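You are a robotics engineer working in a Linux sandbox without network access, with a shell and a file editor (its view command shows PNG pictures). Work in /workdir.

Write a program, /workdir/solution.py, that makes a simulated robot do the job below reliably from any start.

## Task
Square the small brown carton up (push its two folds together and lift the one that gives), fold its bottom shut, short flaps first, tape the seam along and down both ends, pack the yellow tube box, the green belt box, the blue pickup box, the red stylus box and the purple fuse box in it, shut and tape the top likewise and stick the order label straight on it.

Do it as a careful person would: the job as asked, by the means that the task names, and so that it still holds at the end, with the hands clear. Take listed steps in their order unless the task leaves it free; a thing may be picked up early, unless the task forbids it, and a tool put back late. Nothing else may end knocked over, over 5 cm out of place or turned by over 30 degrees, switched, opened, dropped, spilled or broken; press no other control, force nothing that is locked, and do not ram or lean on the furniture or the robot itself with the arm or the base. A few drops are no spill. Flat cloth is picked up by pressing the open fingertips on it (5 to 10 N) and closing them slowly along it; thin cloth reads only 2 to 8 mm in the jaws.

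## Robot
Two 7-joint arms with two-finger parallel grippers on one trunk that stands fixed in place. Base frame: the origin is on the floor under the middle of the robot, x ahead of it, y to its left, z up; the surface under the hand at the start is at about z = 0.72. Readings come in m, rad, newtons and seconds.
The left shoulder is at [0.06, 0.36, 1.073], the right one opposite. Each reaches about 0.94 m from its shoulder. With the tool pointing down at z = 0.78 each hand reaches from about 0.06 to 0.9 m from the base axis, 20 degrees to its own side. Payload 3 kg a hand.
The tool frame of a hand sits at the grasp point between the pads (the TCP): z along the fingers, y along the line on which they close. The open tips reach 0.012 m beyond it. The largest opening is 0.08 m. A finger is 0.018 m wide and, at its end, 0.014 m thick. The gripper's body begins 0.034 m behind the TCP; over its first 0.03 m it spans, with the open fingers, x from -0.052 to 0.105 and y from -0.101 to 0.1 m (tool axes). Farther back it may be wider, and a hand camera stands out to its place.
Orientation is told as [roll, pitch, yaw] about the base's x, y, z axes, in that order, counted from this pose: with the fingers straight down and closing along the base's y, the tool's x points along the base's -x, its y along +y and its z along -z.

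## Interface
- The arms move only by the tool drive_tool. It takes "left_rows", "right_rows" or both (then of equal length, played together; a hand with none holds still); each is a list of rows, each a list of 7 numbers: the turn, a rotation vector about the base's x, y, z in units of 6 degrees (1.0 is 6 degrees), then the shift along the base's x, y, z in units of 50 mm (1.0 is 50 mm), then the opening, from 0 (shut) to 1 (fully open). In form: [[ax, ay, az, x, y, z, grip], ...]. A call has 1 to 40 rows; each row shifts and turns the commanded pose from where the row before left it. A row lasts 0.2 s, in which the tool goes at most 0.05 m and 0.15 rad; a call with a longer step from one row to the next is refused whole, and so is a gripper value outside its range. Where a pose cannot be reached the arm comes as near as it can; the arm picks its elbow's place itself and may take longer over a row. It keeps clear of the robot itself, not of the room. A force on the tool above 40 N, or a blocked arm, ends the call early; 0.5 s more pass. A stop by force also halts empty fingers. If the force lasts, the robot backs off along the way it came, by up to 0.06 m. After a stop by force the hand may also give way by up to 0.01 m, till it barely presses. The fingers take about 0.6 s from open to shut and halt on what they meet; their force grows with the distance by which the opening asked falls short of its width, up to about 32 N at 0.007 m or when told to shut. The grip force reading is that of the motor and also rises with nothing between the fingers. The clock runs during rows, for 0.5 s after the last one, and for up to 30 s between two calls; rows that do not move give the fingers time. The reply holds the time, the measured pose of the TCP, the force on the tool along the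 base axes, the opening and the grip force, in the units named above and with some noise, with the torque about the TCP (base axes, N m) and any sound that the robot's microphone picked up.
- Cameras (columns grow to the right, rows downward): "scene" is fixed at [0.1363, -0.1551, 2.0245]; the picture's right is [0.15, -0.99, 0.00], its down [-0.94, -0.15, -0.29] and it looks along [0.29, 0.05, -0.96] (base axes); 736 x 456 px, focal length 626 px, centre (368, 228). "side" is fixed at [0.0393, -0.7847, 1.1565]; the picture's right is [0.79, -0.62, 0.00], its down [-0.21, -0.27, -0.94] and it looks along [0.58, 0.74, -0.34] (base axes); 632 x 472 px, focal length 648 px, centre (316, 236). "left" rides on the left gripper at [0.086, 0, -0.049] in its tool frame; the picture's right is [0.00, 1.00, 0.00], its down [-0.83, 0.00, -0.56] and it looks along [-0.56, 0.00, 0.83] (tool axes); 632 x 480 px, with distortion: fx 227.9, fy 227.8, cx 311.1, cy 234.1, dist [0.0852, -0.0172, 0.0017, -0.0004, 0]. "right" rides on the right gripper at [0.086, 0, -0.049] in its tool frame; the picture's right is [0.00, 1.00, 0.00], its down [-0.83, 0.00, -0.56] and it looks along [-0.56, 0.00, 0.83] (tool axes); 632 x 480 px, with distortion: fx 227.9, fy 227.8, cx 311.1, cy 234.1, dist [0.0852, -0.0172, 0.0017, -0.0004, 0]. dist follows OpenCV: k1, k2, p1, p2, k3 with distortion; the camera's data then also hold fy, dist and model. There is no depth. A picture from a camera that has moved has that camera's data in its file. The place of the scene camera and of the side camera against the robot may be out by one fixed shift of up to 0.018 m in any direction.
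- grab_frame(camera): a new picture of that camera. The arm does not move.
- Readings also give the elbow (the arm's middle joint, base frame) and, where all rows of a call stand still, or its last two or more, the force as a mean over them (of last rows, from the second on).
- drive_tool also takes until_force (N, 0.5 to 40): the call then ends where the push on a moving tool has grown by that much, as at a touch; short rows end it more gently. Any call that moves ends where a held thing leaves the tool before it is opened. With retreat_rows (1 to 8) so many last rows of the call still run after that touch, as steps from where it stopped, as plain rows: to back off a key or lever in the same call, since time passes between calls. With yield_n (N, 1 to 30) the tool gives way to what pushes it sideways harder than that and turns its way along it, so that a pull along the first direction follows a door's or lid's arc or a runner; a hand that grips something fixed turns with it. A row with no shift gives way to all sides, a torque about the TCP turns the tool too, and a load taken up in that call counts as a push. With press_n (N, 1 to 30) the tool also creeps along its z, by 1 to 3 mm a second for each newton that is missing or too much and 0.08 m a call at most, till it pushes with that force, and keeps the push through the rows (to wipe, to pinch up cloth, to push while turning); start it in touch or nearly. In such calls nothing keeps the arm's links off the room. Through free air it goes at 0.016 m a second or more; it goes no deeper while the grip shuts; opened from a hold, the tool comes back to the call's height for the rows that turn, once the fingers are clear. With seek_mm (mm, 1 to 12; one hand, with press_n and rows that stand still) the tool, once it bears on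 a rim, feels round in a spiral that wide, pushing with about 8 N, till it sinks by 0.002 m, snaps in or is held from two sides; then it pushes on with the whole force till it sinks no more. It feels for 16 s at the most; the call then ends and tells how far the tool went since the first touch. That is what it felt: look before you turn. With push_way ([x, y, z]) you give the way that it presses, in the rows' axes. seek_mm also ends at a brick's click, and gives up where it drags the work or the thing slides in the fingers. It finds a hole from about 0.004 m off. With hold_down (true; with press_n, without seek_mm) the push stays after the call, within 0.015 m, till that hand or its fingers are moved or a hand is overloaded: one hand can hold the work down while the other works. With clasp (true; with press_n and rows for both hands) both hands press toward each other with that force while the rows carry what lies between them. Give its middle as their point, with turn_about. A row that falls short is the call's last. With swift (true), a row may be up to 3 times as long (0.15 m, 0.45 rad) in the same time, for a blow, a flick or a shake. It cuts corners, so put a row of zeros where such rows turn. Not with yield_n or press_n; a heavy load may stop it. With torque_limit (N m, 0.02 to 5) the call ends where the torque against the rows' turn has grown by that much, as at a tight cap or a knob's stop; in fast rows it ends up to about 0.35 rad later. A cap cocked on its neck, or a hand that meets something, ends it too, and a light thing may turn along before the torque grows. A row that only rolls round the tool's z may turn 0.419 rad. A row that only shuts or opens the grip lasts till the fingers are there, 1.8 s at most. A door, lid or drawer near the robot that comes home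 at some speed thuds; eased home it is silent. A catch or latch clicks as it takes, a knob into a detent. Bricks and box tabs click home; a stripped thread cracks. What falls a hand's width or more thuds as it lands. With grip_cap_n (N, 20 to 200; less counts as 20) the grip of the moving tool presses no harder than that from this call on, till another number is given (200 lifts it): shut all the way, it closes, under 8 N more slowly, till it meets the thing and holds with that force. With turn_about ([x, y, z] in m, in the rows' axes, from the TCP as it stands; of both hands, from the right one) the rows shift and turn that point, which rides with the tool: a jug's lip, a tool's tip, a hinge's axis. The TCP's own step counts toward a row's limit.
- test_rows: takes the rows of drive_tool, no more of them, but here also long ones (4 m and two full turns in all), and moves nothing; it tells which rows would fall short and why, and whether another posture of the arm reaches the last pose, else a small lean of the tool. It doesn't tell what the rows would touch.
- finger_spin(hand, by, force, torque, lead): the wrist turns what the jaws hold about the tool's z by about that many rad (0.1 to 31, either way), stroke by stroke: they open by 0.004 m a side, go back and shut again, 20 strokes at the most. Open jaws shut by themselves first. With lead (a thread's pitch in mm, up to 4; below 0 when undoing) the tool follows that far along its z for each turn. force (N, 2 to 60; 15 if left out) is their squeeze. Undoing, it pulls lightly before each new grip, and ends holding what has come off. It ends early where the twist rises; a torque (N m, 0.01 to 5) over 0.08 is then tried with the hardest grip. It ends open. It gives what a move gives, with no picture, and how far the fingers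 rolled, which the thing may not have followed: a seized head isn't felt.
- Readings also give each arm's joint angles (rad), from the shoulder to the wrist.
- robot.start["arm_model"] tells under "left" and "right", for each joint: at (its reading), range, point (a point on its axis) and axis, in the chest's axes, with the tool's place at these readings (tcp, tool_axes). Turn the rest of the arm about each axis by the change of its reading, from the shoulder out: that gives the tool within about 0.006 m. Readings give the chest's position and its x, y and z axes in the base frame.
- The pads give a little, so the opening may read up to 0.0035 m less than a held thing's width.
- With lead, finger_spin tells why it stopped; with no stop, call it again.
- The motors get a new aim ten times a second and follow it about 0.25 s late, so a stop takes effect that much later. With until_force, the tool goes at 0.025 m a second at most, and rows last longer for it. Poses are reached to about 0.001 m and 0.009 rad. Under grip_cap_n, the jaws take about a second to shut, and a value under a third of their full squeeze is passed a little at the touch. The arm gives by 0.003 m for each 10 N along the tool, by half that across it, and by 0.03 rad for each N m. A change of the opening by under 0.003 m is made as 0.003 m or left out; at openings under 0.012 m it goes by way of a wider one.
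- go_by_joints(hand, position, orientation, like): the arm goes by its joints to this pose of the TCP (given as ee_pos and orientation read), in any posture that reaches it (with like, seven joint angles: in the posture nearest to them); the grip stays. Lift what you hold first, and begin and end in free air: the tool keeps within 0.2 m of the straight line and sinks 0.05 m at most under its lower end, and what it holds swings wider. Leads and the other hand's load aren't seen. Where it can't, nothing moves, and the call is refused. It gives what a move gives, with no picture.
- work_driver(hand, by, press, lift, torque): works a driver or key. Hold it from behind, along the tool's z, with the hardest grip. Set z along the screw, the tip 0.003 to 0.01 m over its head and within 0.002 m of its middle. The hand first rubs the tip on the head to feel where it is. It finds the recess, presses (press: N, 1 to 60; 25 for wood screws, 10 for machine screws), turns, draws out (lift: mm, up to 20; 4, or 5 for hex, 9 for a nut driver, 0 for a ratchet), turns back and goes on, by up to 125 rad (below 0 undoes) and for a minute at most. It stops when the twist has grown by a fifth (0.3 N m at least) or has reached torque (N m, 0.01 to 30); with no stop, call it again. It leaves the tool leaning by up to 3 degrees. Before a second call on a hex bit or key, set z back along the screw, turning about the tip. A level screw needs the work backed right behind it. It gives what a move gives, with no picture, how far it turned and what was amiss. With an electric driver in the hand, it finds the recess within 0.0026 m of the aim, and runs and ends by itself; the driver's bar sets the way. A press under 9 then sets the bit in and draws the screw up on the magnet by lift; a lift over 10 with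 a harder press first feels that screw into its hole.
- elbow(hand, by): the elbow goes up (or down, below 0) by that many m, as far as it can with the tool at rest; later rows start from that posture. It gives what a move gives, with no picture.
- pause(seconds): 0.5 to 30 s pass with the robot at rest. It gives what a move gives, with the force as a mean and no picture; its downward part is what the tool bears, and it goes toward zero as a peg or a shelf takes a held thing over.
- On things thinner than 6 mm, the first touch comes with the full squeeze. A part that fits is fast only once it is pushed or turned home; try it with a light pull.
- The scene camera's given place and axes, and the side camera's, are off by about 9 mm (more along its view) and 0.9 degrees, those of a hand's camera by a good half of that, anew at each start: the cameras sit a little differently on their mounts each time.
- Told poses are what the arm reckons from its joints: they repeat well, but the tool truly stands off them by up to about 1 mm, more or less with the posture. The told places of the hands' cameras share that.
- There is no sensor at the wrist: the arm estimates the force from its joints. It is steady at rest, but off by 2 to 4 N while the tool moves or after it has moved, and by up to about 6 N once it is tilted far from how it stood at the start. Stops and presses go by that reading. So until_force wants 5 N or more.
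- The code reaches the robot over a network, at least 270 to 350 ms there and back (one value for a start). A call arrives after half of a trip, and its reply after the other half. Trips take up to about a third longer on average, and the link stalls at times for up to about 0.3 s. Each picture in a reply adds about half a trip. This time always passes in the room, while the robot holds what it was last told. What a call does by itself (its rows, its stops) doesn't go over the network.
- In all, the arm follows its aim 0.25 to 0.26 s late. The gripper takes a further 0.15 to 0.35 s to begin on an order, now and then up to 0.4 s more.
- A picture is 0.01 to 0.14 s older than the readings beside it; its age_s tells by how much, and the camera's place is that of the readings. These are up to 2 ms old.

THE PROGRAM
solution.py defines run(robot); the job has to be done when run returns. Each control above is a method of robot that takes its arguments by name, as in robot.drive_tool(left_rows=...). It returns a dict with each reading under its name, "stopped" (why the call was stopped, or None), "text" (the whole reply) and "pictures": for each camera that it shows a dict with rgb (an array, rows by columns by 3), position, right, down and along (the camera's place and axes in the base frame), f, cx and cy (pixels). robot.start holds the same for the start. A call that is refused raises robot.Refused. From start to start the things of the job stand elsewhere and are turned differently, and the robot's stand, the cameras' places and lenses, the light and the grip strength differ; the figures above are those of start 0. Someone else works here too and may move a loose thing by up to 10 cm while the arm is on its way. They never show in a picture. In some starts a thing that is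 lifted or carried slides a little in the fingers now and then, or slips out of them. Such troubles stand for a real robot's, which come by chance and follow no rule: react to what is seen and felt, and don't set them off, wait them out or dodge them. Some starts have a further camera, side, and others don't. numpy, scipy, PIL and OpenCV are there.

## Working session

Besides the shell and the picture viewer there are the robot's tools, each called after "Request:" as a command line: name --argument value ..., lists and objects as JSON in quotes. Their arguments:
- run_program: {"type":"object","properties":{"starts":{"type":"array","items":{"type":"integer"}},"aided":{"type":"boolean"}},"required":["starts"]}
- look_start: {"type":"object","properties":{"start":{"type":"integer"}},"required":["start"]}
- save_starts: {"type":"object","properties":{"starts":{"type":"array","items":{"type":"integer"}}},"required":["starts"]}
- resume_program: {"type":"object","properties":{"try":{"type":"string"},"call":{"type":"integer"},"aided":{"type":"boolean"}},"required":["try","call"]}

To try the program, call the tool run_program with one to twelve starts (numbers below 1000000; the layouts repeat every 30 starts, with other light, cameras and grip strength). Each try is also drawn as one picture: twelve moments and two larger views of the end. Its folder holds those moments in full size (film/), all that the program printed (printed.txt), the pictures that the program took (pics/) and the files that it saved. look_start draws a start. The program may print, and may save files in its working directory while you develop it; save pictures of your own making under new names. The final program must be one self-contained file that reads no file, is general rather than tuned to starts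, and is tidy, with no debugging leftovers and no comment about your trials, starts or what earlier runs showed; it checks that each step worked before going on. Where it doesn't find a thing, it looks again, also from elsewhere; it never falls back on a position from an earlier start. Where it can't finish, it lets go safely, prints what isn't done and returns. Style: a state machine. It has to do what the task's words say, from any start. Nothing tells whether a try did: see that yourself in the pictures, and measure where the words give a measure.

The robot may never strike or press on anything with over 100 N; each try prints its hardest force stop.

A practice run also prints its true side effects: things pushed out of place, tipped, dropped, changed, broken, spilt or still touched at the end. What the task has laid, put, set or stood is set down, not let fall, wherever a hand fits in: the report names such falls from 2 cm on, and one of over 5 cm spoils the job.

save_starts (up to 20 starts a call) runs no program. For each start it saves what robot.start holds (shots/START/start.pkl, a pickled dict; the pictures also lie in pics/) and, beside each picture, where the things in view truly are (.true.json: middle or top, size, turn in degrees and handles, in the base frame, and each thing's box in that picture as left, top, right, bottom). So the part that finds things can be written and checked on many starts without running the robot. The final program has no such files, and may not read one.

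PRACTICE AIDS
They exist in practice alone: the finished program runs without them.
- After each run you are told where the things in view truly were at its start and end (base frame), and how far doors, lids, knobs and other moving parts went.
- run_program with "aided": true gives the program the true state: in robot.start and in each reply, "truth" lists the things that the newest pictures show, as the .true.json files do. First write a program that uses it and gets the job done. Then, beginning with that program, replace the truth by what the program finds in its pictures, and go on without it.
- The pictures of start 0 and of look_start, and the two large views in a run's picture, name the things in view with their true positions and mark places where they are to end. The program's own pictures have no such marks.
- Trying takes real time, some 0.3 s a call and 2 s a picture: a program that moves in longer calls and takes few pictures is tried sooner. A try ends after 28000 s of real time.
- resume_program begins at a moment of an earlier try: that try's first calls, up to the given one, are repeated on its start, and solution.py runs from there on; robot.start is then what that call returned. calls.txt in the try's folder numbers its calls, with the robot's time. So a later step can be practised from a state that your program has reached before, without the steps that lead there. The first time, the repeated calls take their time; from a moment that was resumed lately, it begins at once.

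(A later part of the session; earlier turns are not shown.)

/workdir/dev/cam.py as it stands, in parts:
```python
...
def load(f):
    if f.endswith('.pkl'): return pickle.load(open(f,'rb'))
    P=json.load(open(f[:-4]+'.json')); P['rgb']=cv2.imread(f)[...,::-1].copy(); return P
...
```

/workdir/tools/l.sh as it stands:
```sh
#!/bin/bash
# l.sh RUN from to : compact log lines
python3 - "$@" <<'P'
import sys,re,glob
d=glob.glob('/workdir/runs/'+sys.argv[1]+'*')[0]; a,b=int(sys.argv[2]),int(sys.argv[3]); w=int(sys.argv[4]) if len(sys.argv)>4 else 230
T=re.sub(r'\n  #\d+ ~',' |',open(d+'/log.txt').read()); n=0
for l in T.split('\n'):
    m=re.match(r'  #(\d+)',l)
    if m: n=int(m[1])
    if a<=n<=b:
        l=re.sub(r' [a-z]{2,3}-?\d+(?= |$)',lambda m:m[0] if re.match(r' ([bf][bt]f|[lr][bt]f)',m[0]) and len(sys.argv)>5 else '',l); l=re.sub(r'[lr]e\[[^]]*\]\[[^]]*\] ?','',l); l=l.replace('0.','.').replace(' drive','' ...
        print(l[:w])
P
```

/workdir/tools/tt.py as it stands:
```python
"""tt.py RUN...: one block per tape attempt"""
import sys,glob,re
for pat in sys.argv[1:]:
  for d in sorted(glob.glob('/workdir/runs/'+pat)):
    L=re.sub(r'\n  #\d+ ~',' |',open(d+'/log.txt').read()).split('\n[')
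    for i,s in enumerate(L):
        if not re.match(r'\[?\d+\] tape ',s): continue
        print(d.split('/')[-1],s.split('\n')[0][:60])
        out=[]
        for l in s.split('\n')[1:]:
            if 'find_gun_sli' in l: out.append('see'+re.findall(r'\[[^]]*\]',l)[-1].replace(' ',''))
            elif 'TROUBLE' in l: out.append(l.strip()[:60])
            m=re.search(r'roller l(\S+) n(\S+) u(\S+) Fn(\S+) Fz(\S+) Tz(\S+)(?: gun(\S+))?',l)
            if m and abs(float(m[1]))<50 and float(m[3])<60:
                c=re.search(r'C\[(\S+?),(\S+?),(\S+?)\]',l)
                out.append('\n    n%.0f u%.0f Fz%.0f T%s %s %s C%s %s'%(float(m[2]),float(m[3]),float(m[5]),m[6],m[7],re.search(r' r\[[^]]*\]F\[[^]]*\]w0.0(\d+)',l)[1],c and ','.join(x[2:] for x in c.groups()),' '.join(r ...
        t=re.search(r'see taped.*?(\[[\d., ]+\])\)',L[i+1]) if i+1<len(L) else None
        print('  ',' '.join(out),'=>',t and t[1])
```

```bash
cd /workdir; python3 tools/tt.py '082_*' | cut -c1-200
```

```text
082_start19 11] tape t=175 inverted 0.479 0.040 y112.0 s2 [90 89 89 88]
   
    n-134 u42 Fz-1 T0.10 [28,-18,11] 218 C504,.029,841  see[0.1,0.0,-0.1] 
    n-104 u20 Fz-0 T0.09 [29,-18,12] 218 C503,.029,841 rip  
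    n-49 u14 Fz10 T0.23 [29,-17,12] 218 C503,.028,841 rip  
    n41 u14 Fz12 T0.14 [29,-17,12] 218 C503,.028,841 rip  
    n124 u-1 Fz-1 T0.20 [30,-17,12] 218 C503,.028,841 rip  
    n123 u-48 Fz-0 T0.19 [29,-14,12] 237 C503,.028,841 rip  => None
082_start19 29] tape t=525 upright 0.458 0.032 y120.0 s-3 [89 90 86 91]
   
    n-135 u41 Fz-0 T-0.07 [28,-18,9] 221 C497,.027,775  see[-0.0,0.0,-1.9] 
    n-104 u19 Fz-3 T-0.05 [29,-18,11] 221 C496,.027,775 rip, snap, rip, rip  
    n-50 u14 Fz9 T0.10 [29,-18,11] 221 C497,.027,775 rip  
    n41 u14 Fz11 T0.25 [29,-18,10] 221 C496,.027,775 rip  
    n123 u-2 Fz-2 T0.12 [29,-18,11] 221 C496,.027,775 rip  
    n121 u-48 Fz-0 T0.14 [30,-13,10] 239 C496,.027,775 rip, snap, rip  => None
082_start60 9] tape t=130 inverted 0.508 -0.113 y106.9 s2 [90 89 89 85]
   
    n-136 u41 Fz-4 T0.30 [28,-18,9] 22 C527,.182,841  see[0.6,-0.0,-1.0] 
    n-105 u19 Fz-4 T0.30 [28,-17,10] 22 C527,.183,841 rip  
    n-52 u13 Fz5 T0.34 [28,-17,10] 22 C527,.182,841 rip  
    n39 u13 Fz7 T0.53 [28,-18,10] 22 C527,.183,841 rip  
    n122 u-2 Fz-4 T0.52 [28,-17,10] 22 C527,.183,841 rip  
    n121 u-47 Fz-4 T0.30 [30,-11,11] 245 C527,.183,841 rip  => None
082_start60 28] tape t=490 upright 0.498 -0.116 y110.8 s-3 [89 90 85 91]
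   
    n-135 u41 Fz-3 T0.26 [27,-17,9] 22 C527,.182,775  see[0.5,-0.0,-0.2] 
    n-106 u20 Fz-4 T0.26 [28,-17,10] 22 C526,.183,775 rip, snap, rip, rip  
    n-49 u13 Fz5 T0.26 [29,-17,10] 22 C526,.183,775 rip  
    n41 u13 Fz5 T0.41 [28,-17,11] 22 C526,.183,775 rip  
    n123 u-2 Fz-4 T0.52 [28,-17,10] 22 C526,.183,775 rip  
    n121 u-48 Fz-4 T0.33 [30,-12,10] 245 C526,.183,775 rip, snap, rip  => None
082_start63 11] tape t=174 inverted 0.434 0.036 y120.9 s2 [90 88 89 85]
   
    n-135 u42 Fz-4 T0.19 [28,-17,12] 219 C468,.026,841  see[-0.0,-0.0,2.0] 
    n-104 u21 Fz-3 T0.03 [28,-17,12] 219 C467,.026,841 rip  
    n-49 u14 Fz3 T0.31 [28,-17,12] 219 C467,.026,841 rip  
    n40 u14 Fz4 T0.25 [29,-17,12] 219 C468,.027,841 rip  
    n124 u-1 Fz-3 T0.46 [28,-17,12] 22 C468,.027,841 rip  
    n123 u-47 Fz-4 T0.13 [31,-12,12] 243 C468,.027,841 rip  => None
082_start63 29] tape t=513 upright 0.406 -0.006 y124.3 s-3 [90 90 85 91]
   
    n-135 u42 Fz-4 T0.11 [27,-17,10] 22 C449,.062,775  see[0.6,-0.0,0.9] TROUBLE stopped in row 7 (right hand): the arm was blocked;  => None
082_start63 33] tape t=590 upright 0.398 0.006 y125.6 s-3 [90 90 86 91]
   
    n-138 u42 Fz-4 T0.17 [28,-17,12] 219 C442,.049,775  see[0.5,-0.0,2.0] 
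    n-106 u20 Fz-4 T0.05 [29,-17,13] 219 C442,.05,775 rip, snap, rip, rip  
    n-51 u13 Fz2 T0.34 [29,-17,12] 219 C442,.05,775 rip  
    n39 u13 Fz5 T0.37 [29,-18,12] 219 C442,.05,775 rip  
    n121 u-1 Fz-4 T0.46 [28,-18,12] 219 C442,.05,775 rip  
    n120 u-47 Fz-4 T0.40 [30,-12,12] 245 C442,.05,775 rip, snap, rip  => None
082_start74 11] tape t=164 inverted 0.480 -0.060 y111.6 s2 [90 89 88 86]
   
    n-137 u41 Fz-6 T-0.25 [28,-17,9] 221 C504,.128,841  see[0.1,0.0,0.2] 
    n-106 u20 Fz-5 T-0.19 [30,-17,11] 221 C504,.129,841 rip, rip  
    n-51 u15 Fz9 T-0.19 [30,-18,10] 221 C504,.129,841 rip  
    n40 u15 Fz11 T-0.05 [30,-17,11] 221 C504,.129,841 rip  
    n122 u-3 Fz-4 T-0.02 [30,-17,11] 221 C504,.129,841 rip  
    n121 u-48 Fz-4 T-0.09 [32,-11,10] 248 C504,.129,841 rip  => None
082_start78 13] tape t=196 inverted 0.481 -0.112 y112.6 s2 [90 89 89 85]
   
    n-136 u42 Fz-2 T0.20 [28,-17,12] 22 C505,.18,841  see[0.7,0.0,1.7] 
    n-105 u20 Fz-2 T0.08 [29,-17,12] 22 C505,.18,841 rip  
    n-49 u13 Fz4 T-0.01 [29,-17,13] 22 C505,.18,841 rip  
    n41 u13 Fz7 T0.07 [29,-18,13] 22 C505,.18,841 rip  
    n122 u-1 Fz-2 T0.28 [29,-17,12] 22 C505,.18,841 rip  
    n121 u-48 Fz-1 T0.20 [29,-15,12] 23 C515,.182,841 rip  => None
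082_start78 17] tape t=294 inverted 0.488 -0.117 y115.9 s3 [90 89 89 77]
   
    n-134 u42 Fz-1 T0.13 [27,-18,12] 22 C515,.183,841  see[-0.1,0.0,0.6] 
    n-105 u21 Fz-1 T0.09 [29,-17,12] 22 C515,.184,841 rip  
    n-50 u14 Fz4 T0.10 [29,-17,12] 22 C515,.183,841 rip  
    n40 u14 Fz8 T0.16 [29,-17,13] 22 C515,.184,841 rip  
    n122 u-2 Fz-2 T0.24 [28,-18,12] 22 C515,.183,841 rip  
    n120 u-48 Fz-2 T0.13 [29,-12,13] 241 C515,.184,841 rip  => None
082_start78 35] tape t=640 upright 0.450 -0.120 y119.8 s-3 [89 90 85 91]
   
    n-135 u42 Fz-2 T0.14 [27,-17,9] 22 C487,.18,775  see[0.4,0.0,-1.2] 
    n-105 u20 Fz-2 T0.07 [29,-17,10] 22 C487,.181,775 rip, snap, rip, rip  
    n-51 u14 Fz8 T0.09 [29,-18,10] 22 C487,.181,775 rip  
    n40 u14 Fz11 T0.24 [29,-17,10] 22 C487,.181,775 rip, rip  
    n123 u-2 Fz-2 T0.34 [29,-17,11] 22 C487,.181,775 rip  
    n121 u-47 Fz-3 T0.35 [29,-12,10] 238 C487,.181,775 rip, snap, rip  => None
082_start80 9] tape t=130 inverted 0.479 0.036 y110.8 s2 [90 88 89 85]
   TROUBLE stopped in row 11 (right hand): the held thing left  => None
082_start80 13] tape t=177 inverted 0.478 0.040 y110.7 s2 [90 88 89 85]
   
    n-135 u42 Fz-6 T0.32 [27,-17,11] 22 C5,.026,841  see[1.1,0.0,1.2] 
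    n-105 u20 Fz-8 T0.03 [28,-17,12] 22 C495,.027,845 rip  
    n-49 u14 Fz-0 T0.17 [29,-17,13] 22 C499,.026,841 rip  
    n40 u14 Fz4 T0.30 [29,-17,12] 22 C499,.026,841 rip  
    n123 u-1 Fz-4 T0.27 [28,-17,12] 22 C499,.026,841 rip  
    n122 u-47 Fz-5 T0.16 [30,-14,12] 239 C518,.026,844 rip  => None
082_start80 17] tape t=294 inverted 0.489 0.035 y118.0 s2 [90 90 86 77]
   
    n-137 u42 Fz-8 T0.10 [27,-17,9] 22 C52,.03,841  see[1.4,0.0,-0.8] 
    n-104 u20 Fz-9 T0.03 [28,-17,10] 22 C519,.03,841 rip, rip  
    n-49 u14 Fz1 T0.33 [28,-17,10] 22 C519,.03,841 rip  
    n40 u14 Fz1 T0.34 [29,-17,10] 22 C519,.029,841 rip  
    n122 u-2 Fz-8 T0.20 [28,-17,10] 22 C519,.029,841 rip  
    n120 u-47 Fz-8 T0.12 [30,-12,10] 245 C519,.029,841 rip  => None
082_start80 39] tape t=715 upright 0.454 0.028 y119.1 s-3 [90 90 85 91]
   
    n-136 u41 Fz-7 T0.06 [28,-17,9] 22 C49,.032,776  see[1.6,0.0,-1.2] 
    n-105 u19 Fz-6 T-0.01 [28,-17,10] 22 C49,.034,776 rip, snap, rip  
    n-51 u12 Fz1 T0.15 [28,-18,9] 22 C49,.034,776 rip  
    n40 u13 Fz2 T0.29 [28,-18,10] 22 C49,.033,777 rip, rip  
    n122 u-1 Fz-7 T0.23 [28,-18,10] 22 C49,.033,777 rip  
    n121 u-47 Fz-7 T0.17 [30,-12,10] 245 C49,.033,777 rip, snap, rip  => None
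082_start85 9] tape t=138 inverted 0.433 -0.013 y120.4 s2 [90 88 89 84]
   
    n-138 u42 Fz-4 T-0.08 [28,-17,9] 221 C467,.074,841  see[1.0,0.0,-0.4] 
    n-106 u20 Fz-4 T-0.13 [28,-17,11] 221 C467,.074,841 rip  
    n-51 u12 Fz2 T0.07 [28,-17,10] 221 C467,.074,841 rip  
    n39 u12 Fz4 T0.04 [28,-17,10] 221 C467,.074,841 rip  
    n122 u-2 Fz-4 T0.15 [28,-17,11] 221 C467,.074,841 rip  
    n120 u-47 Fz-5 T-0.07 [31,-12,11] 241 C467,.074,841 rip  => None
082_start85 28] tape t=518 upright 0.397 -0.020 y126.5 s-3 [90 90 86 91]
   
    n-136 u43 Fz-5 T-0.08 [28,-17,10] 221 C442,.072,775  see[0.6,0.0,-0.1] 
    n-104 u21 Fz-5 T-0.16 [28,-17,11] 221 C442,.073,775 rip, snap, rip  
    n-49 u13 Fz-0 T0.26 [29,-17,11] 221 C442,.073,775 rip  
    n42 u13 Fz4 T0.05 [28,-18,11] 221 C442,.073,775 rip  
    n123 u-0 Fz-4 T-0.05 [28,-18,11] 221 C442,.073,775 rip  
    n122 u-47 Fz-5 T-0.09 [31,-13,11] 241 C442,.073,775 rip, snap, rip  => None
082_start88 13] tape t=190 inverted 0.599 -0.061 y90.2 s2 [90 91 89 90]
   
    n-135 u41 Fz-6 T0.01 [27,-18,8] 219 C598,.13,841  see[1.0,-0.0,-0.6] 
    n-104 u20 Fz-8 T0.11 [30,-19,9] 219 C598,.131,841 rip  
    n-49 u14 Fz0 T0.09 [29,-18,9] 219 C598,.131,841 rip  
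    n42 u13 Fz2 T0.27 [30,-18,9] 219 C598,.131,841 rip  
    n122 u-2 Fz-6 T0.20 [31,-19,9] 219 C597,.131,841 rip  
    n122 u-48 Fz-7 T0.30 [31,-13,9] 247 C598,.131,841 rip  => None
082_start88 32] tape t=533 upright 0.610 -0.072 y88.9 s-4 [90 90 87 92]
   
    n-135 u42 Fz-7 T0.08 [27,-18,8] 219 C613,.141,775  see[0.8,-0.0,-0.2] 
    n-105 u21 Fz-8 T0.10 [30,-18,10] 219 C613,.141,775 rip, snap, rip  
    n-51 u14 Fz1 T0.12 [30,-18,9] 219 C613,.142,775 rip  
    n40 u14 Fz2 T0.21 [30,-18,9] 219 C613,.142,775 rip  
    n123 u-2 Fz-6 T0.28 [32,-18,10] 219 C613,.142,775 rip  
    n121 u-47 Fz-8 T0.23 [32,-13,9] 247 C616,.141,775 rip, snap, rip  => None
```

```bash
cd /workdir; ls runs/082_start74/film | head -20; grep -n "purple" runs/082_start74/log.txt | head -12 | cut -c1-250; tools/l.sh 082_start74 168 180 260
```

```text
00_0s.png
01_37s.png
02_61s.png
03_86s.png
04_117s.png
05_159s.png
06_205s.png
07_269s.png
08_336s.png
09_394s.png
10_492s.png
11_562s.png
13:  see find_box [1.0] 0s ('purple', [39.1, 15.7, 74.1], 'yaw90', 'tilt0', 'h0.022', [0.9, 1.7, 0.0], -90.0, 0)
274:  see find_box [1.0] 0s ('purple', [39.1, 15.6, 74.1], 'yaw90', 'tilt0', 'h0.022', [0.6, 0.9, 0.0], -90.0, 0)
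281:  TROUBLE the purple fuse box is not between the fingers
303:  see find_box [0.87, 0.87, 0.87] 0s ('purple', [41.8, 7.1, 74.1], 'yaw90', 'tilt0', 'h0.022', [2.1, 0.7, 0.0], -89.0, 0)
304:  TROUBLE there is no way to take the purple fuse box
316:  TROUBLE there is no way to take the purple fuse box
328:  TROUBLE there is no way to take the purple fuse box
340:  TROUBLE there is no way to take the purple fuse box
352:  TROUBLE there is no way to take the purple fuse box
364:  TROUBLE there is no way to take the purple fuse box
376:  TROUBLE there is no way to take the purple fuse box
388:  TROUBLE there is no way to take the purple fuse box
 #169 t424 l[.3908,.1711,.8425]F[1,1,2]w.0476 C[.494,-.125,.775]y-151t90 | G0
 see find_box [1.0] 0s ('purple', [39.1, 15.6, 74.1], 'yaw90', 'tilt0', 'h.022', [.6, .9, .0], -9.0, 0)
 #171 t426 l[.3907,.1699,.7818]F[0,2,0]w.0476 C[.494,-.125,.775]y-151t90 | G0
 #172 t428 l[.3906,.1702,.7518]F[2,2,1]w.0476 C[.494,-.125,.775]y-151t90 | G0
 #173 t431 l[.3907,.1703,.7519]F[2,2,1]w.0 C[.494,-.125,.775]y-151t90 | G0
 TROUBLE the purple fuse box is not between the fingers
 #174 t435 l[.3899,.1696,1.0604]F[2,0,-2]w.0099 C[.494,-.125,.775]y-151t90 | G0
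 #175 t436 r[.577,-.2866,1.02]F[-1,1,0]w.0799 C[.494,-.125,.775]y-151t90 | G0
[24] assess t=436 upright .456 -.067 y118.3 s-4 [ 2  1 -83 -83]
 #176 t438 l[.3854,.0653,1.0196]F[0,1,1]w.0799 r[.5276,-.1985,1.0201]F[-1,1,0]w.0799 C[.494,-.125,.775]y-151t90 | G0
 #177 t441 go_by l[.3857,.0649,1.0195]F[1,2,-1]w.0799 C[.494,-.125,.775]y-151t90
 see find_carton [.72] 1s ('upright', 'upright', [-.4, -.1], [-.4, .8], [2, 1, -86, -83], [0, 1, -84, -83])
[25] pack t=441 upright .457 -.066 y118.6 s-2 [ 2  1 -86 -83]
 #180 t445 r[.5764,-.2859,1.0199]F[0,0,1]w.0799 C[.494,-.125,.775]y-151t90 | G0
```

View /workdir/runs/082_start74/film.png

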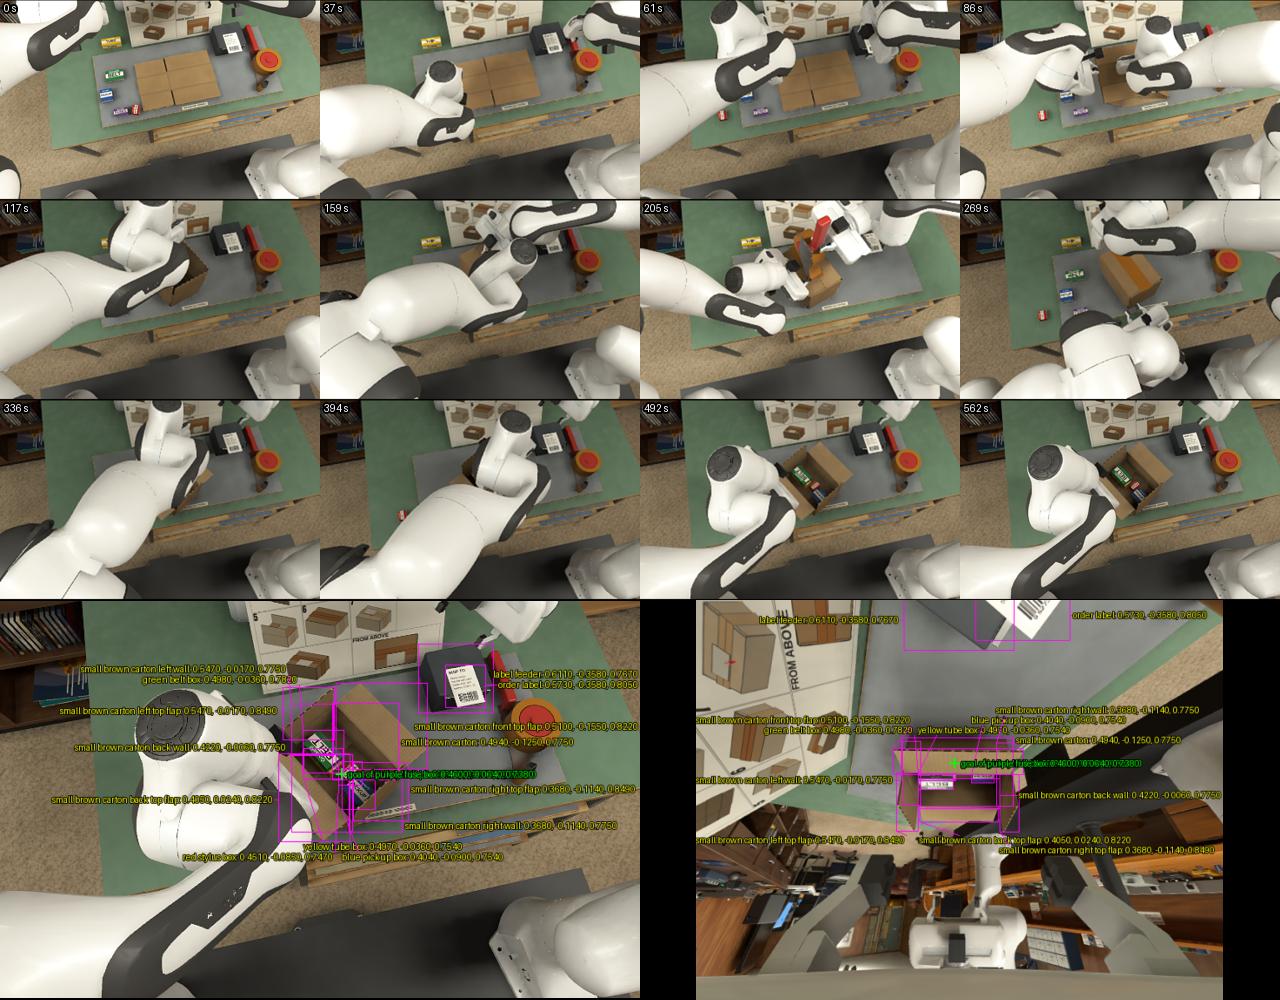

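```bash
cd /workdir; grep -n "TROUBLE" runs/082_start63/log.txt runs/082_start88/log.txt | cut -c1-200; grep -n -B8 -A10 "TROUBLE" runs/082_start63/log.txt | cut -c1-330; ls runs/082_start63 runs/082_start63/film
```

```text
runs/082_start63/log.txt:339:  TROUBLE stopped in row 7 (right hand): the arm was blocked; the commanded pose is now the measured one
runs/082_start88/log.txt:43:  TROUBLE stopped in row 29 (left hand): the force on the tool passed its limit at 43 N (the readings are from after the stop); the commanded pose is now the measured one
331-  #200 t527 drive r[0.4841,-0.3682,0.7704]F[0,1,6]w0.0222  C[0.449,-0.062,0.775]y-145t90 bbf90 btf90 bw93 ftf90 rbf90 rtf90 rw87
332-  #200 ~ re[0.3,-0.6,1.4][-0.6,0.2,0.1] G43
333-  #201 t534 drive r[0.5642,-0.177,1.0395]F[0,-3,-4]w0.022  C[0.449,-0.062,0.775]y-145t90 bbf90 btf90 bw93 ftf90 rbf90 rtf90 rw87
334-  #201 ~ re[0.2,-0.6,-0.5][-0.4,-0.0,-0.1] roller l-221.5 n0.7 u51.6 Fn1.3 Fz-3.8 Tz0.35 gun[27,-17,9] G43
335-  #202 t536 drive r[0.5684,0.0923,1.0242]F[1,-3,-4]w0.022  C[0.449,-0.062,0.775]y-145t90 bbf90 btf90 bw93 ftf90 rbf90 rtf90 rw87
336-  #202 ~ re[0.2,-0.6,-0.3][-0.3,-0.1,-0.5] roller l-0.9 n-134.6 u41.7 Fn0.9 Fz-4.0 Tz0.11 gun[27,-17,10] G43
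337-  see find_gun_sli [1.0] 0s [0.6, -0.0, 0.9]
338-  #204 t539 drive r[0.5538,0.0863,0.9205]F[0,-3,-4]w0.022 stopped in row 7 (right hand): the arm was blocked; the commanded pose is now the measured one C[0.449,-0.062,0.775]y-145t90 bbf90 btf88 bw93 ftf87 rbf90 rtf90 rw87
339:  TROUBLE stopped in row 7 (right hand): the arm was blocked; the commanded pose is now the measured one
340-  #205 t546 drive r[0.5076,-0.3697,1.001]F[-1,0,-1]w0.022  C[0.449,-0.062,0.775]y-145t90 bbf90 btf88 bw93 ftf88 rbf90 rtf90 rw87
341-  #205 ~ re[-1.0,-0.4,1.0][0.4,-0.2,-0.1] roller l-253.0 n210.5 u76.1 Fn0.2 Fz-1.1 Tz0.24 gun[27,-18,10] G43
342-  #206 t553 drive r[0.4877,-0.3701,0.9707]F[0,1,0]w0.0441  C[0.449,-0.062,0.775]y-145t90 bbf90 btf88 bw93 fbf90 ftf87 rbf90 rtf90 rw87
343-  #206 ~ re[-0.9,-0.8,0.7][0.3,-0.3,-0.1] roller l-220.9 n257.9 u144.2 Fn-0.6 Fz0.5 Tz-0.02 G0
344-  #207 t554 drive r[0.4471,-0.3304,1.0554]F[0,2,0]w0.0441  C[0.449,-0.062,0.775]y-145t90 bbf90 btf88 bw93 fbf90 ftf87 rbf90 rtf90 rw87
345-  #207 ~ re[-1.5,-1.1,0.4][0.1,-0.0,-0.1] G0
346-  #208 t557 drive l[0.348,-0.0499,1.0669]F[0,0,1]w0.058  C[0.449,-0.062,0.775]y-145t90 btf32 bw93 ftf33 ltf88 rtf88 rw87
347-  #208 ~ le[0.9,-1.8,6.9][-0.5,0.3,-0.1] G0
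348-  #209 t559 drive r[0.4475,-0.3303,1.0556]F[-1,2,0]w0.054  C[0.449,-0.062,0.775]y-145t90 btf32 bw93 ftf33 ltf88 rtf88 rw87
349-  #209 ~ re[0.4,0.1,0.2][0.1,0.1,-0.0] G0
runs/082_start63:
calls.txt
film
film.png
grabs.pkl
joints.txt
log.txt
pics
printed.txt
solution.py
states.pkl

runs/082_start63/film:
00_0s.png
01_39s.png
02_69s.png
03_106s.png
04_142s.png
05_180s.png
06_231s.png
07_294s.png
08_374s.png
09_492s.png
10_611s.png
11_738s.png
```

```bash
cd /workdir; cat dev/h_log.py; cat dev/resume.py
```

```text
# ---- dev: logging, state saving, resuming
import pickle as _pk, base64 as _b64, time as _time
_LOG=open('log.txt','w'); _JOINTS=open('joints.txt','w'); _SAVED=[]; _GRABS=[]; _TRUTH={}
def log(*a): print(*a,file=_LOG,flush=True)
def _flat(o):
    if isinstance(o,(Block,Carton,Pose)): return (type(o).__name__,{k:_flat(v) for k,v in vars(o).items()})
    if isinstance(o,dict): return {k:_flat(v) for k,v in o.items()}
    return o
def _unflat(o):
    if isinstance(o,tuple) and len(o)==2 and o[0] in ('Block','Carton','Pose'): return globals()[o[0]](**{k:_unflat(v) for k,v in o[1].items()})
    if isinstance(o,dict): return {k:_unflat(v) for k,v in o.items()}
    return o
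def _angles(T):
    o=[]
    for t in T:
        n=t['name']
        if n=='small brown carton': o.insert(0,f"C{t['centre']}y{t['yaw']:.0f}t{t['tilt']}")
        elif 'now' in t and 'carton' in n: o.append(''.join(w[0] for w in n.split()[3:])+f"{t['now']:.0f}")
    return ' '.join(sorted(o)).replace(', ',',')
class Spy:
    def __init__(s,robot): s._r=robot; s.start=robot.start; s.Refused=robot.Refused; s.t=robot.start.get('t',0); s.n=0; s.job=None; s.state=''; s.grip=0; s.see(robot.start)
    def see(s,r):
        for t in r.get('truth',[]): _TRUTH[t['name']]=dict(t,seen=s.n)
    def __getattr__(s,name):
        f=getattr(s._r,name)
        def call(**k):
            s.n+=1
            try: r=f(**k)
            except s.Refused as e: log('  #%d'%s.n,name,'REFUSED',e); raise
            s.t=r.get('t',s.t); s.see(r); s.grip=max(s.grip,r.get('right_grasp_force',0))
            if name=='grab_frame':
                j=s.job; _GRABS.append(dict(n=s.n,cam=k['camera'],state=s.state,t=s.t,truth=dict(_TRUTH),carton=_flat(j.carton),aim=_flat(j.arms.aim),packed=list(j.packed),done=set(j.done)))
                _pk.dump(_GRABS,open('grabs.pkl','wb'))
            elif name=='test_rows':
                if 'fall short' in r['text']: log('  #%d'%s.n,'test:',r['text'][:150].replace('\n',' '))
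            else:
                extra=[l[:170] for l in r['text'].split('\n') if l.startswith('heard') or 'reach' in l]
                _JOINTS.write('%d %s %s %s %s %s\n'%(s.n,s.state,*[np.round(r[h+k],2).tolist() for k in ('_joint angles','_elbow') for h in HANDS])); _JOINTS.flush()
                hs=[h for h in HANDS if h+'_rows' in k or k.get('hand')==h]
                log('  #%d t%.0f'%(s.n,s.t),name[:5],*[f"{h[0]}{r[h+'_ee_pos']}F{np.round(r[h+'_wrist_force']).astype(int).tolist()}w{r[h+'_gripper_width']}".replace(', ',',') for h in hs],r['stopped'] or '',*extra,_angles(r.get('truth',[])))
            return r
        return call
_KEEP=('board','carton','boxes','packed','done','gun_home','gun_slide','strips','inspected')
def _traced(name):
    f=getattr(Job,name)
    def g(self):
        spy=self.arms.robot; spy.state=name
        _SAVED.append(dict(n=spy.n,t=spy.t,state=name,aim=_flat(self.arms.aim),eyes=_flat({k:v for k,v in vars(self.eyes).items() if k in('mounts','casts')}),truth=dict(_TRUTH),**{k:_pk.loads(_pk.dumps(_flat(getattr(self,k)))) for k in _KEEP}))
        _pk.dump(_SAVED,open('states.pkl','wb'))
        c=self.carton
        log('[%d] %s t=%.0f'%(len(_SAVED)-1,name,spy.t),c and '%s %.3f %.3f y%.1f s%.0f %s'%(c.posture,c.x,c.y,c.yaw,c.skew,np.round(c.flaps).astype(int)))
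        if name==STOP_AT[0] and (STOP_AT[1] is None or c.posture==STOP_AT[1]): raise SystemExit
        try: return f(self)
        except Trouble as e:
            log('  TROUBLE',e); _TROUBLES.append(e)
            if len(_TROUBLES)>MAX_TROUBLES:
                for cam in ('scene','left','right'): spy.grab_frame(camera=cam)
                print('stop at',name,e); raise SystemExit
            raise
    setattr(Job,name,g)
for _n in 'survey assess clear square stand fold_short fold_long tape inspect_tape tip_over set_upright spread pack label inspect_label shift stow_gun pin inspect_flaps'.split():
    if hasattr(Job,_n): _traced(_n)
_move0=Arms.move
def _move(self,left=None,right=None,**o):
    r=_move0(self,left,right,**o); j=self.robot.job; out=[]
    for h,p in zip(HANDS,(left,right)):
        if p:
            m,a=self.pose(h),self.aim[h]; out.append(h[0]+'e'+str(np.round((m.p-a.p)*1000,1).tolist())+str(np.round(np.degrees(rotvec(m.R@a.R.T)),1).tolist()))
    if j.gun_slide is not None and right:
        m=self.pose('right'); c=j.carton; d=m.p+m.R@(ROLLER+j.gun_slide)-c.point(); g=_TRUTH.get('red tape gun')
        out.append('roller l%.1f n%.1f u%.1f'%(d@c.left*1000,d@c.near*1000,d[2]*1000))
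        F=vec(*self.reading['right_wrist_force']); out.append('Fn%.1f Fz%.1f Tz%.2f'%(F@c.near,F[2],vec(*self.reading['right_ft_torque'])@m.R[:,2])); G=self.reading['right_grasp_force']
        if g and g['seen']==self.robot.n: out.append('gun'+str(np.round((vec(*g['centre'])-m.p)@m.R*1000).astype(int).tolist()))
    log('  #%d ~'%self.robot.n,' '.join(out).replace(', ',','),'G%.0f'%self.reading['right_grasp_force'])
    return r
def _stepwise(self,left=None,right=None,**o):
    if self.robot.state not in STEPWISE or o: return _move(self,left,right,**o)
    for a,b in itertools.zip_longest(left or [],right or []):
        if a or b: _move(self,a and [a],b and [b])
Arms.move=_stepwise; STEPWISE=()
STOP_AT=(None,None); MAX_TROUBLES=0; _TROUBLES=[]; RESUME=None
def run(robot):
    spy=Spy(robot); j=spy.job=Job(spy); first='survey'
    if RESUME:
        S=_pk.loads(_b64.b64decode(RESUME)); first=S['state']; spy.n=S['n']; j.arms.aim=_unflat(S['aim']); vars(j.eyes).update(_unflat(S['eyes']))
        for k,v in S['truth'].items(): _TRUTH.setdefault(k,v)
        for k in _KEEP: setattr(j,k,_unflat(S[k]))
        j.strips=Counter(j.strips)
    try: j.run(first)
    except SystemExit: pass
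    log('END t=%.0f grip %s'%(spy.t,spy.grip))
"""resume.py RUNDIR INDEX [state] -> dev/h_resume.py and the call number"""
import sys,pickle,base64,glob,re
d=glob.glob('/workdir/runs/'+sys.argv[1]+'*')[0]; S=pickle.load(open(d+'/states.pkl','rb'))[int(sys.argv[2])]
if len(sys.argv)>3: S['state']=sys.argv[3]
open('/workdir/dev/h_resume.py','w').write("\nRESUME=%r\n"%base64.b64encode(pickle.dumps(S)))
L=open(d+'/calls.txt').read().strip().split('\n')
last=int(re.findall(r'\d+',L[-1])[0]); total=max(int(x) for x in re.findall(r'#(\d+)',open(d+'/log.txt').read()))
print(d,S['state'],'n',S['n'],'t',S['t']); print(*[l[:100] for l in L if re.search(r'\b%s'%re.escape('%.1f'%S['t'])[:-1],l)],sep='\n')
```

```bash
cd /workdir; grep -E "^(202|204|205|22[0-9]|23[0-3]) " runs/082_start63/joints.txt | cut -c1-200; grep -E "tape" runs/082_start85/joints.txt | tail -22| cut -c1-200; python3 - <<'EOF'
import pickle
s=pickle.load(open('shots/0/start.pkl','rb'))
for j in s['arm_model']['right']['joints']: print(j['range'])
EOF
sed -n '/^\[32\]/,/^\[34\]/p' runs/082_start63/log.txt | grep -v '~' | cut -c1-200 | head -24
```

```text
202 tape [-1.08, -0.59, 2.15, 2.36, 0.64, 0.55, 1.18] [2.64, -1.52, -1.69, 1.64, 0.11, 1.03, -1.59] [0.02, 0.14, 1.31] [0.38, -0.44, 1.08]
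204 tape [-1.07, -0.59, 2.15, 2.36, 0.64, 0.56, 1.18] [2.7, -1.52, -1.88, 1.58, 0.2, 1.12, -1.79] [0.02, 0.14, 1.31] [0.38, -0.43, 1.06]
205 tape [-1.07, -0.59, 2.15, 2.35, 0.64, 0.56, 1.18] [-0.04, -0.31, 0.13, 2.86, 0.52, -0.03, -0.42] [0.02, 0.14, 1.31] [0.04, -0.35, 1.4]
221 inspect_flaps [2.36, 1.14, -1.31, 2.28, 1.25, 1.0, 0.85] [0.18, 0.15, -0.14, 2.01, 0.47, 1.3, -2.33] [-0.09, 0.1, 1.18] [0.19, -0.35, 1.37]
223 tape [2.36, 1.14, -1.31, 2.28, 1.25, 0.99, 0.85] [-0.11, -0.35, 0.15, 2.79, 0.08, 0.7, -0.02] [-0.09, 0.1, 1.18] [0.03, -0.34, 1.4]
225 tape [2.36, 1.14, -1.31, 2.28, 1.25, 0.99, 0.85] [-0.13, 0.19, 0.1, 2.6, 0.2, 0.35, -0.21] [-0.09, 0.1, 1.18] [0.2, -0.37, 1.37]
226 tape [2.36, 1.14, -1.31, 2.28, 1.25, 0.99, 0.85] [-0.14, 0.38, 0.12, 2.57, 0.22, 0.2, -0.24] [-0.09, 0.1, 1.18] [0.25, -0.38, 1.34]
227 tape [2.36, 1.14, -1.31, 2.28, 1.25, 0.99, 0.85] [-0.13, 0.36, 0.11, 2.59, 0.22, 0.2, -0.24] [-0.09, 0.1, 1.18] [0.25, -0.37, 1.34]
228 tape [2.36, 1.14, -1.31, 2.28, 1.25, 0.99, 0.85] [2.08, -1.45, -1.69, 1.87, 0.11, 1.4, -1.72] [-0.09, 0.1, 1.18] [0.28, -0.59, 1.1]
229 tape [2.36, 1.14, -1.31, 2.28, 1.25, 0.99, 0.85] [2.68, -1.5, -1.7, 1.62, 0.15, 1.04, -1.62] [-0.09, 0.1, 1.19] [0.38, -0.43, 1.09]
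231 tape [2.36, 1.14, -1.31, 2.28, 1.25, 0.99, 0.85] [2.61, -1.46, -1.75, 1.75, 0.21, 1.0, -1.69] [-0.09, 0.1, 1.19] [0.37, -0.45, 1.09]
232 tape [2.36, 1.14, -1.31, 2.28, 1.25, 0.99, 0.85] [2.36, -1.46, -1.73, 2.11, 0.18, 0.89, -1.89] [-0.09, 0.1, 1.19] [0.34, -0.52, 1.1]
233 tape [2.38, -0.82, -1.95, 2.6, -2.41, 0.43, 1.52] [2.11, -1.43, -1.72, 2.43, 0.17, 0.83, -1.93] [0.3, 0.48, 1.27] [0.29, -0.59, 1.1]
196 tape [2.35, 1.13, -1.3, 2.26, 1.23, 0.98, 0.87] [-0.14, -0.33, 0.04, 2.78, 0.01, 0.69, -0.11] [-0.09, 0.09, 1.19] [0.03, -0.35, 1.4]
198 tape [2.35, 1.13, -1.3, 2.26, 1.23, 0.98, 0.87] [-0.13, 0.21, 0.0, 2.57, 0.24, 0.39, -0.35] [-0.09, 0.09, 1.19] [0.21, -0.38, 1.37]
199 tape [2.35, 1.13, -1.3, 2.26, 1.23, 0.98, 0.87] [-0.16, 0.39, 0.05, 2.53, 0.3, 0.25, -0.41] [-0.09, 0.09, 1.19] [0.25, -0.39, 1.34]
200 tape [2.35, 1.13, -1.3, 2.26, 1.23, 0.98, 0.87] [-0.15, 0.37, 0.04, 2.56, 0.29, 0.23, -0.4] [-0.09, 0.09, 1.19] [0.25, -0.39, 1.34]
201 tape [2.35, 1.13, -1.3, 2.26, 1.23, 0.98, 0.87] [2.27, -0.88, -2.1, 1.8, 0.62, 1.66, -2.12] [-0.09, 0.09, 1.19] [0.29, -0.52, 1.24]
202 tape [2.35, 1.13, -1.3, 2.26, 1.23, 0.98, 0.87] [2.77, -1.07, -2.04, 1.63, 0.69, 1.24, -1.92] [-0.09, 0.09, 1.19] [0.36, -0.4, 1.19]
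204 tape [2.35, 1.13, -1.3, 2.26, 1.23, 0.98, 0.87] [2.64, -1.16, -1.94, 1.76, 0.57, 1.15, -1.91] [-0.09, 0.09, 1.19] [0.36, -0.44, 1.17]
205 tape [2.35, 1.13, -1.3, 2.26, 1.23, 0.98, 0.87] [2.39, -1.1, -1.85, 2.11, 0.57, 1.06, -2.16] [-0.09, 0.09, 1.19] [0.33, -0.5, 1.2]
206 tape [2.44, -0.87, -1.94, 2.57, -2.35, 0.51, 1.52] [2.12, -1.03, -1.75, 2.42, 0.6, 1.03, -2.26] [0.31, 0.47, 1.25] [0.27, -0.56, 1.22]
207 tape [2.44, -0.87, -1.94, 2.57, -2.35, 0.51, 1.52] [1.41, -1.06, -1.89, 2.98, 0.08, 1.1, -3.25] [0.31, 0.47, 1.25] [0.09, -0.66, 1.2]
208 tape [2.44, -0.87, -1.94, 2.57, -2.35, 0.51, 1.52] [1.71, -1.05, -1.88, 2.81, 0.28, 1.05, -2.88] [0.31, 0.47, 1.25] [0.18, -0.63, 1.21]
209 tape [2.44, -0.87, -1.94, 2.57, -2.35, 0.51, 1.52] [1.45, -1.03, -1.27, 2.81, 0.65, 1.16, -2.2] [0.31, 0.47, 1.25] [0.11, -0.63, 1.26]
210 tape [2.18, -0.66, -1.67, 2.69, -2.17, 0.36, 1.47] [2.15, -1.09, -1.91, 1.82, 0.43, 1.56, -1.98] [0.24, 0.48, 1.32] [0.29, -0.56, 1.19]
211 tape [0.02, -0.42, 0.46, 2.68, -2.38, -0.56, 2.09] [2.15, -1.09, -1.91, 1.82, 0.43, 1.56, -1.98] [-0.0, 0.32, 1.39] [0.28, -0.56, 1.2]
212 tape [-0.0, -1.36, 0.87, 3.03, 1.18, 1.18, -0.94] [2.15, -1.09, -1.9, 1.82, 0.43, 1.56, -1.98] [-0.24, 0.3, 1.19] [0.28, -0.56, 1.2]
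213 tape [-0.0, -1.36, 0.87, 3.03, 1.18, 1.17, -0.94] [0.07, -0.29, -0.09, 2.83, 0.66, -0.0, -0.69] [-0.24, 0.3, 1.19] [0.05, -0.37, 1.4]
214 tape [-0.0, -1.35, 0.87, 3.03, 1.18, 1.17, -0.94] [0.33, -0.2, -0.5, 2.56, -0.0, 0.77, -0.15] [-0.24, 0.3, 1.19] [0.08, -0.4, 1.4]
215 tape [-0.0, -1.35, 0.87, 3.03, 1.18, 1.17, -0.94] [0.29, -0.49, -0.32, 2.58, -0.17, 1.03, 0.09] [-0.24, 0.3, 1.19] [-0.01, -0.41, 1.39]
216 inspect_tape [-0.87, -0.51, 1.42, 2.45, 0.67, 0.89, -1.9] [0.78, -0.46, -0.17, 2.85, -0.11, 0.74, -0.47] [0.03, 0.2, 1.36] [0.02, -0.42, 1.39]
217 inspect_tape [0.86, -0.09, -0.31, 2.49, -0.04, 0.73, -1.39] [0.78, -0.46, -0.17, 2.85, -0.11, 0.74, -0.47] [0.11, 0.34, 1.4] [0.02, -0.42, 1.39]
220 inspect_tape [0.78, -0.71, 0.02, 2.98, 0.12, 0.53, -0.22] [1.06, -0.11, -0.68, 2.31, 0.3, 1.03, -2.0] [-0.04, 0.46, 1.37] [0.12, -0.36, 1.39]
221 inspect_tape [0.78, -0.71, 0.02, 2.97, 0.12, 0.53, -0.22] [-1.24, 0.82, 1.74, 2.3, -0.51, 1.1, -1.37] [-0.04, 0.46, 1.37] [0.21, -0.54, 1.3]
[32] inspect_flaps t=587 upright 0.407 -0.007 y124.5 s-4 [90 90 90 90]
  #219 t588 drive r[0.5198,-0.1731,1.0207]F[0,1,0]w0.08  C[0.442,-0.049,0.775]y-144t90 bbf90 btf90 bw93 fbf90 ftf90 ltf90 rtf90 rw87
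  #221 t590 drive r[0.5773,-0.2545,1.0199]F[0,1,1]w0.08  C[0.442,-0.049,0.775]y-144t90 bbf90 btf90 bw93 fbf90 ftf90 ltf90 rtf90 rw87
  see find_carton [0.87] 1s ('upright', 'upright', [-1.1, 0.7], [-0.4, -0.3], [90, 90, 86, 91], [90, 90, 90, 90])
[33] tape t=590 upright 0.398 0.006 y125.6 s-3 [90 90 86 91]
  #223 t595 drive r[0.4264,-0.3505,0.9489]F[0,1,1]w0.08  C[0.442,-0.049,0.775]y-144t90 bbf90 btf90 bw93 fbf90 ftf90 ltf90 rtf90 rw87
  see find_gun [0.96, 0.96] 0s ([487.2, -367.7, 774.0], [-0.0, 0.0, -0.5])
  #225 t598 drive r[0.4956,-0.3679,0.8266]F[-1,1,1]w0.0441  C[0.442,-0.049,0.775]y-144t90 bbf90 btf90 bw93 fbf90 ftf90 rtf90 rw87
  #226 t602 drive r[0.4955,-0.3672,0.7693]F[1,1,0]w0.0441  C[0.442,-0.049,0.775]y-144t90 btf90 bw93 fbf90 ftf90 rtf90 rw87
  #227 t604 drive r[0.487,-0.3682,0.771]F[-1,2,5]w0.0224  C[0.442,-0.049,0.775]y-144t90 bbf90 btf90 bw93 fbf90 ftf90 rtf90 rw87
  #228 t611 drive r[0.5609,-0.1616,1.0404]F[1,-3,-5]w0.0219  C[0.442,-0.049,0.775]y-144t90 bbf90 btf90 bw93 fbf90 ftf90 rtf90 rw87
  #229 t614 drive r[0.5593,0.1082,1.0245]F[1,-3,-4]w0.0219  C[0.442,-0.049,0.775]y-144t90 bbf90 btf90 bw93 fbf90 ftf90 rtf90 rw87
  see find_gun_sli [0.99] 0s [0.5, -0.0, 2.0]
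  #231 t618 drive r[0.5361,0.0884,1.0036]F[0,-3,-4]w0.0219  heard: rip, snap, rip, rip C[0.442,-0.05,0.775]y-144t90 bbf90 btf90 bw93 fbf90 ftf90 rtf90 rw87
  #232 t622 drive r[0.4647,0.038,1.0036]F[1,-2,2]w0.0219  heard: rip C[0.442,-0.05,0.775]y-144t90 bbf90 btf90 bw93 fbf90 ftf90 rtf90 rw87
  #233 t630 drive l[0.3675,0.0477,0.8346]F[3,-1,24]w0.08 r[0.3889,-0.0158,1.0039]F[1,-3,5]w0.0219  heard: rip C[0.442,-0.05,0.775]y-144t90 bbf90 btf90 bw93 ftf90 ltf90 lw87 rtf90
  #234 t635 drive r[0.2032,-0.1542,0.9319]F[0,-3,-4]w0.0219  heard: rip C[0.442,-0.05,0.775]y-144t90 bbf90 btf90 bw93 ftf90 ltf90 lw87 rtf90
  #235 t639 drive r[0.2533,-0.1192,0.9299]F[1,-3,-4]w0.0245  heard: rip, snap, rip C[0.442,-0.05,0.775]y-144t90 bbf90 btf90 bw93 ftf90 ltf90 lw87 rtf90
  #236 t641 drive r[0.2787,-0.0951,1.094]F[0,-3,-5]w0.0222  heard: snap C[0.442,-0.05,0.775]y-144t90 bbf90 btf90 bw93 ftf90 ltf90 rtf90 rw87
  #237 t645 drive l[0.35,0.0726,0.8956]F[1,-1,-1]w0.08 r[0.5608,-0.1616,1.0403]F[0,-3,-4]w0.022  C[0.442,-0.05,0.775]y-144t90 bbf90 btf90 bw93 ftf90 ltf90 lw87 rtf90
  #238 t648 drive l[0.2926,0.1533,0.9989]F[1,0,0]w0.08  left hand out of reach, approached as far as the arm can: row 4 (row 4: joint 6, 7 at its end (1 is at the shoulder); short by 0.029 m and 0.035
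  #239 t655 go_by l[0.2827,0.1669,1.0212]F[0,0,0]w0.08  C[0.442,-0.05,0.775]y-144t90 btf90 bw93 ftf90 ltf90 rtf90
  #240 t659 drive r[0.509,-0.3702,1.0007]F[-1,-1,-3]w0.022  C[0.442,-0.05,0.775]y-144t90 btf90 bw93 ftf90 ltf90 lw87 rtf90
  #241 t666 drive r[0.4887,-0.3698,0.9704]F[-1,2,0]w0.0441  C[0.442,-0.05,0.775]y-144t90 btf90 bw93 ftf90 ltf90 lw87 rtf90Traceback (most recent call last):
  File "<stdin>", line 3, in <module>
KeyError: 'joints'
```

```bash
cd /workdir; grep -n -B4 "blocked" runs/076_start85/log.txt | cut -c1-200; grep -h "\] tape" runs/076_start85/log.txt runs/076_start63/log.txt; python3 - <<'EOF'
import pickle, numpy as np
from scipy.spatial.transform import Rotation as Ro
s=pickle.load(open('shots/0/start.pkl','rb'))
m=s['arm_model']['right']; print(m.keys() if isinstance(m,dict) else type(m)); print(m)
EOF
```

```text
377-  #233 ~ re[0.2,-0.2,-0.4][-0.0,0.1,-0.0] roller l-220.1 n0.2 u51.7 Fn1.6 Fz-5.0 Tz-0.18 gun[27,-17,16]
378-  #234 t594 drive r[0.5703,0.0752,1.0249]F[-2,-1,-5]w0.0218  C[0.446,-0.073,0.775]y-146t90 bbf90 btf90 bw93 ftf90 rbf90 rtf90 rw87
379-  #234 ~ re[0.0,-0.4,0.4][0.2,-0.1,0.2] roller l-0.1 n-135.3 u42.2 Fn2.2 Fz-5.4 Tz-0.11 gun[27,-17,16]
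380-  see find_gun_sli [1.0] 0s [0.8, 0.0, 1.0]
381:  #236 t596 drive r[0.5591,0.0706,0.9331]F[-1,0,-5]w0.0218 stopped in row 6 (right hand): the arm was blocked; the commanded pose is now the measured one C[0.446,-0.073,0.775]y-146t90 bbf90 btf87 
382:  TROUBLE stopped in row 6 (right hand): the arm was blocked; the commanded pose is now the measured one
[8] tape t=129 inverted 0.434 -0.014 y119.7 s2 [90 88 89 89]
[31] tape t=569 upright 0.405 -0.018 y124.0 s-3 [90 90 84 90]
[34] tape t=644 upright 0.397 -0.008 y125.0 s-3 [90 90 84 90]
[10] tape t=171 inverted 0.433 0.037 y118.7 s2 [90 89 89 89]
[27] tape t=511 upright 0.406 -0.010 y124.6 s-3 [90 90 89 90]
dict_keys(['at', 'range', 'point', 'axis', 'slides', 'tcp', 'tool_axes'])
{'at': [0.1419, 0.03438, 0.08587, 2.30366, -0.00349, 0.80285, 0.23038], 'range': [[-2.86234, 2.86234], [-1.72788, 1.72788], [-2.86234, 2.86234], [0.10472, 3.03687], [-2.86234, 2.86234], [-0.57596, 3.12414], [-3.64774, 2.07694]], 'point': [[0.06, -0.36, 0.0], [0.06, -0.36, 0.0], [0.0708, -0.3585, 0.3158], [0.1511, -0.3398, 0.313], [0.4761, -0.2639, 0.1059], [0.4761, -0.2639, 0.1059], [0.5618, -0.2438, -0.0011]], 'axis': [[0.0, 0.0, 1.0], [-0.1413, 0.99, 0.0], [0.0341, 0.0049, 0.9994], [-0.2257, 0.9742, 0.003], [0.7009, 0.1645, -0.6941], [-0.228, 0.9737, 0.0005], [0.0007, 0.0006, -1.0]], 'slides': [False, False, False, False, False, False, False], 'tcp': [0.5619, -0.2438, -0.1011], 'tool_axes': [[-1.0, 0.0004, -0.0007], [0.0004, 1.0, 0.0006], [0.0007, 0.0006, -1.0]]}
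```

```bash
cd /workdir; cat > tools/fk.py <<'EOF'
import pickle, numpy as np
from scipy.spatial.transform import Rotation as Ro
M=pickle.load(open('/workdir/shots/0/start.pkl','rb'))['arm_model']
def fk(hand,q):
    m=M[hand]; P=np.array(m['point']+[m['tcp']],float); A=np.array(m['axis'],float); T=np.array(m['tool_axes'],float)
    for k in range(7):
        R=Ro.from_rotvec(A[k]*(q[k]-m['at'][k])).as_matrix(); P[k+1:]=(P[k+1:]-P[k])@R.T+P[k]; A[k+1:]=A[k+1:]@R.T; T=T@R.T
    return P+[0,0,1.0731],A,T
def leaflet(p,bx):
    n=np.array([-np.cos(np.radians(35)),0,np.sin(np.radians(35))]); return (p-[bx+0.273,0,0.853])@n
if __name__=='__main__':
    for q in ([2.7, -1.52, -1.88, 1.58, 0.2, 1.12, -1.79],[2.64, -1.52, -1.69, 1.64, 0.11, 1.03, -1.59]):
        P,A,T=fk('right',q); print(P.round(3),A.round(2),leaflet(P,0.46).round(3),sep='\n')
        w=P[7]-T[2]*0.207; print('j7',w.round(3),leaflet(w,0.46))
EOF
python3 tools/fk.py
```

```text
[[ 0.06  -0.36   1.073]
 [ 0.06  -0.36   1.073]
 [ 0.345 -0.495  1.089]
 [ 0.38  -0.424  1.064]
 [ 0.614 -0.129  0.951]
 [ 0.614 -0.129  0.951]
 [ 0.615  0.006  0.921]
 [ 0.554  0.086  0.921]]
[[ 0.    0.    1.  ]
 [-0.43 -0.9   0.  ]
 [ 0.9  -0.43  0.05]
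 [ 0.09  0.3   0.95]
 [ 0.41  0.86 -0.3 ]
 [ 0.26  0.21  0.94]
 [-0.6   0.8  -0.  ]]
[0.678 0.678 0.453 0.41  0.154 0.154 0.136 0.185]
j7 [ 0.68  -0.079  0.922] 0.08318327961418745
[[ 0.06  -0.36   1.073]
 [ 0.06  -0.36   1.073]
 [ 0.337 -0.512  1.089]
 [ 0.377 -0.44   1.079]
 [ 0.613 -0.13   1.036]
 [ 0.613 -0.13   1.036]
 [ 0.626  0.008  1.023]
 [ 0.571  0.091  1.023]]
[[ 0.    0.    1.  ]
 [-0.48 -0.88  0.  ]
 [ 0.88 -0.48  0.05]
 [ 0.01  0.13  0.99]
 [ 0.42  0.9  -0.12]
 [ 0.11  0.08  0.99]
 [-0.55  0.83 -0.01]]
[0.678 0.678 0.46  0.422 0.203 0.203 0.185 0.23 ]
j7 [ 0.686 -0.081  1.024] 0.13679073406197703
```

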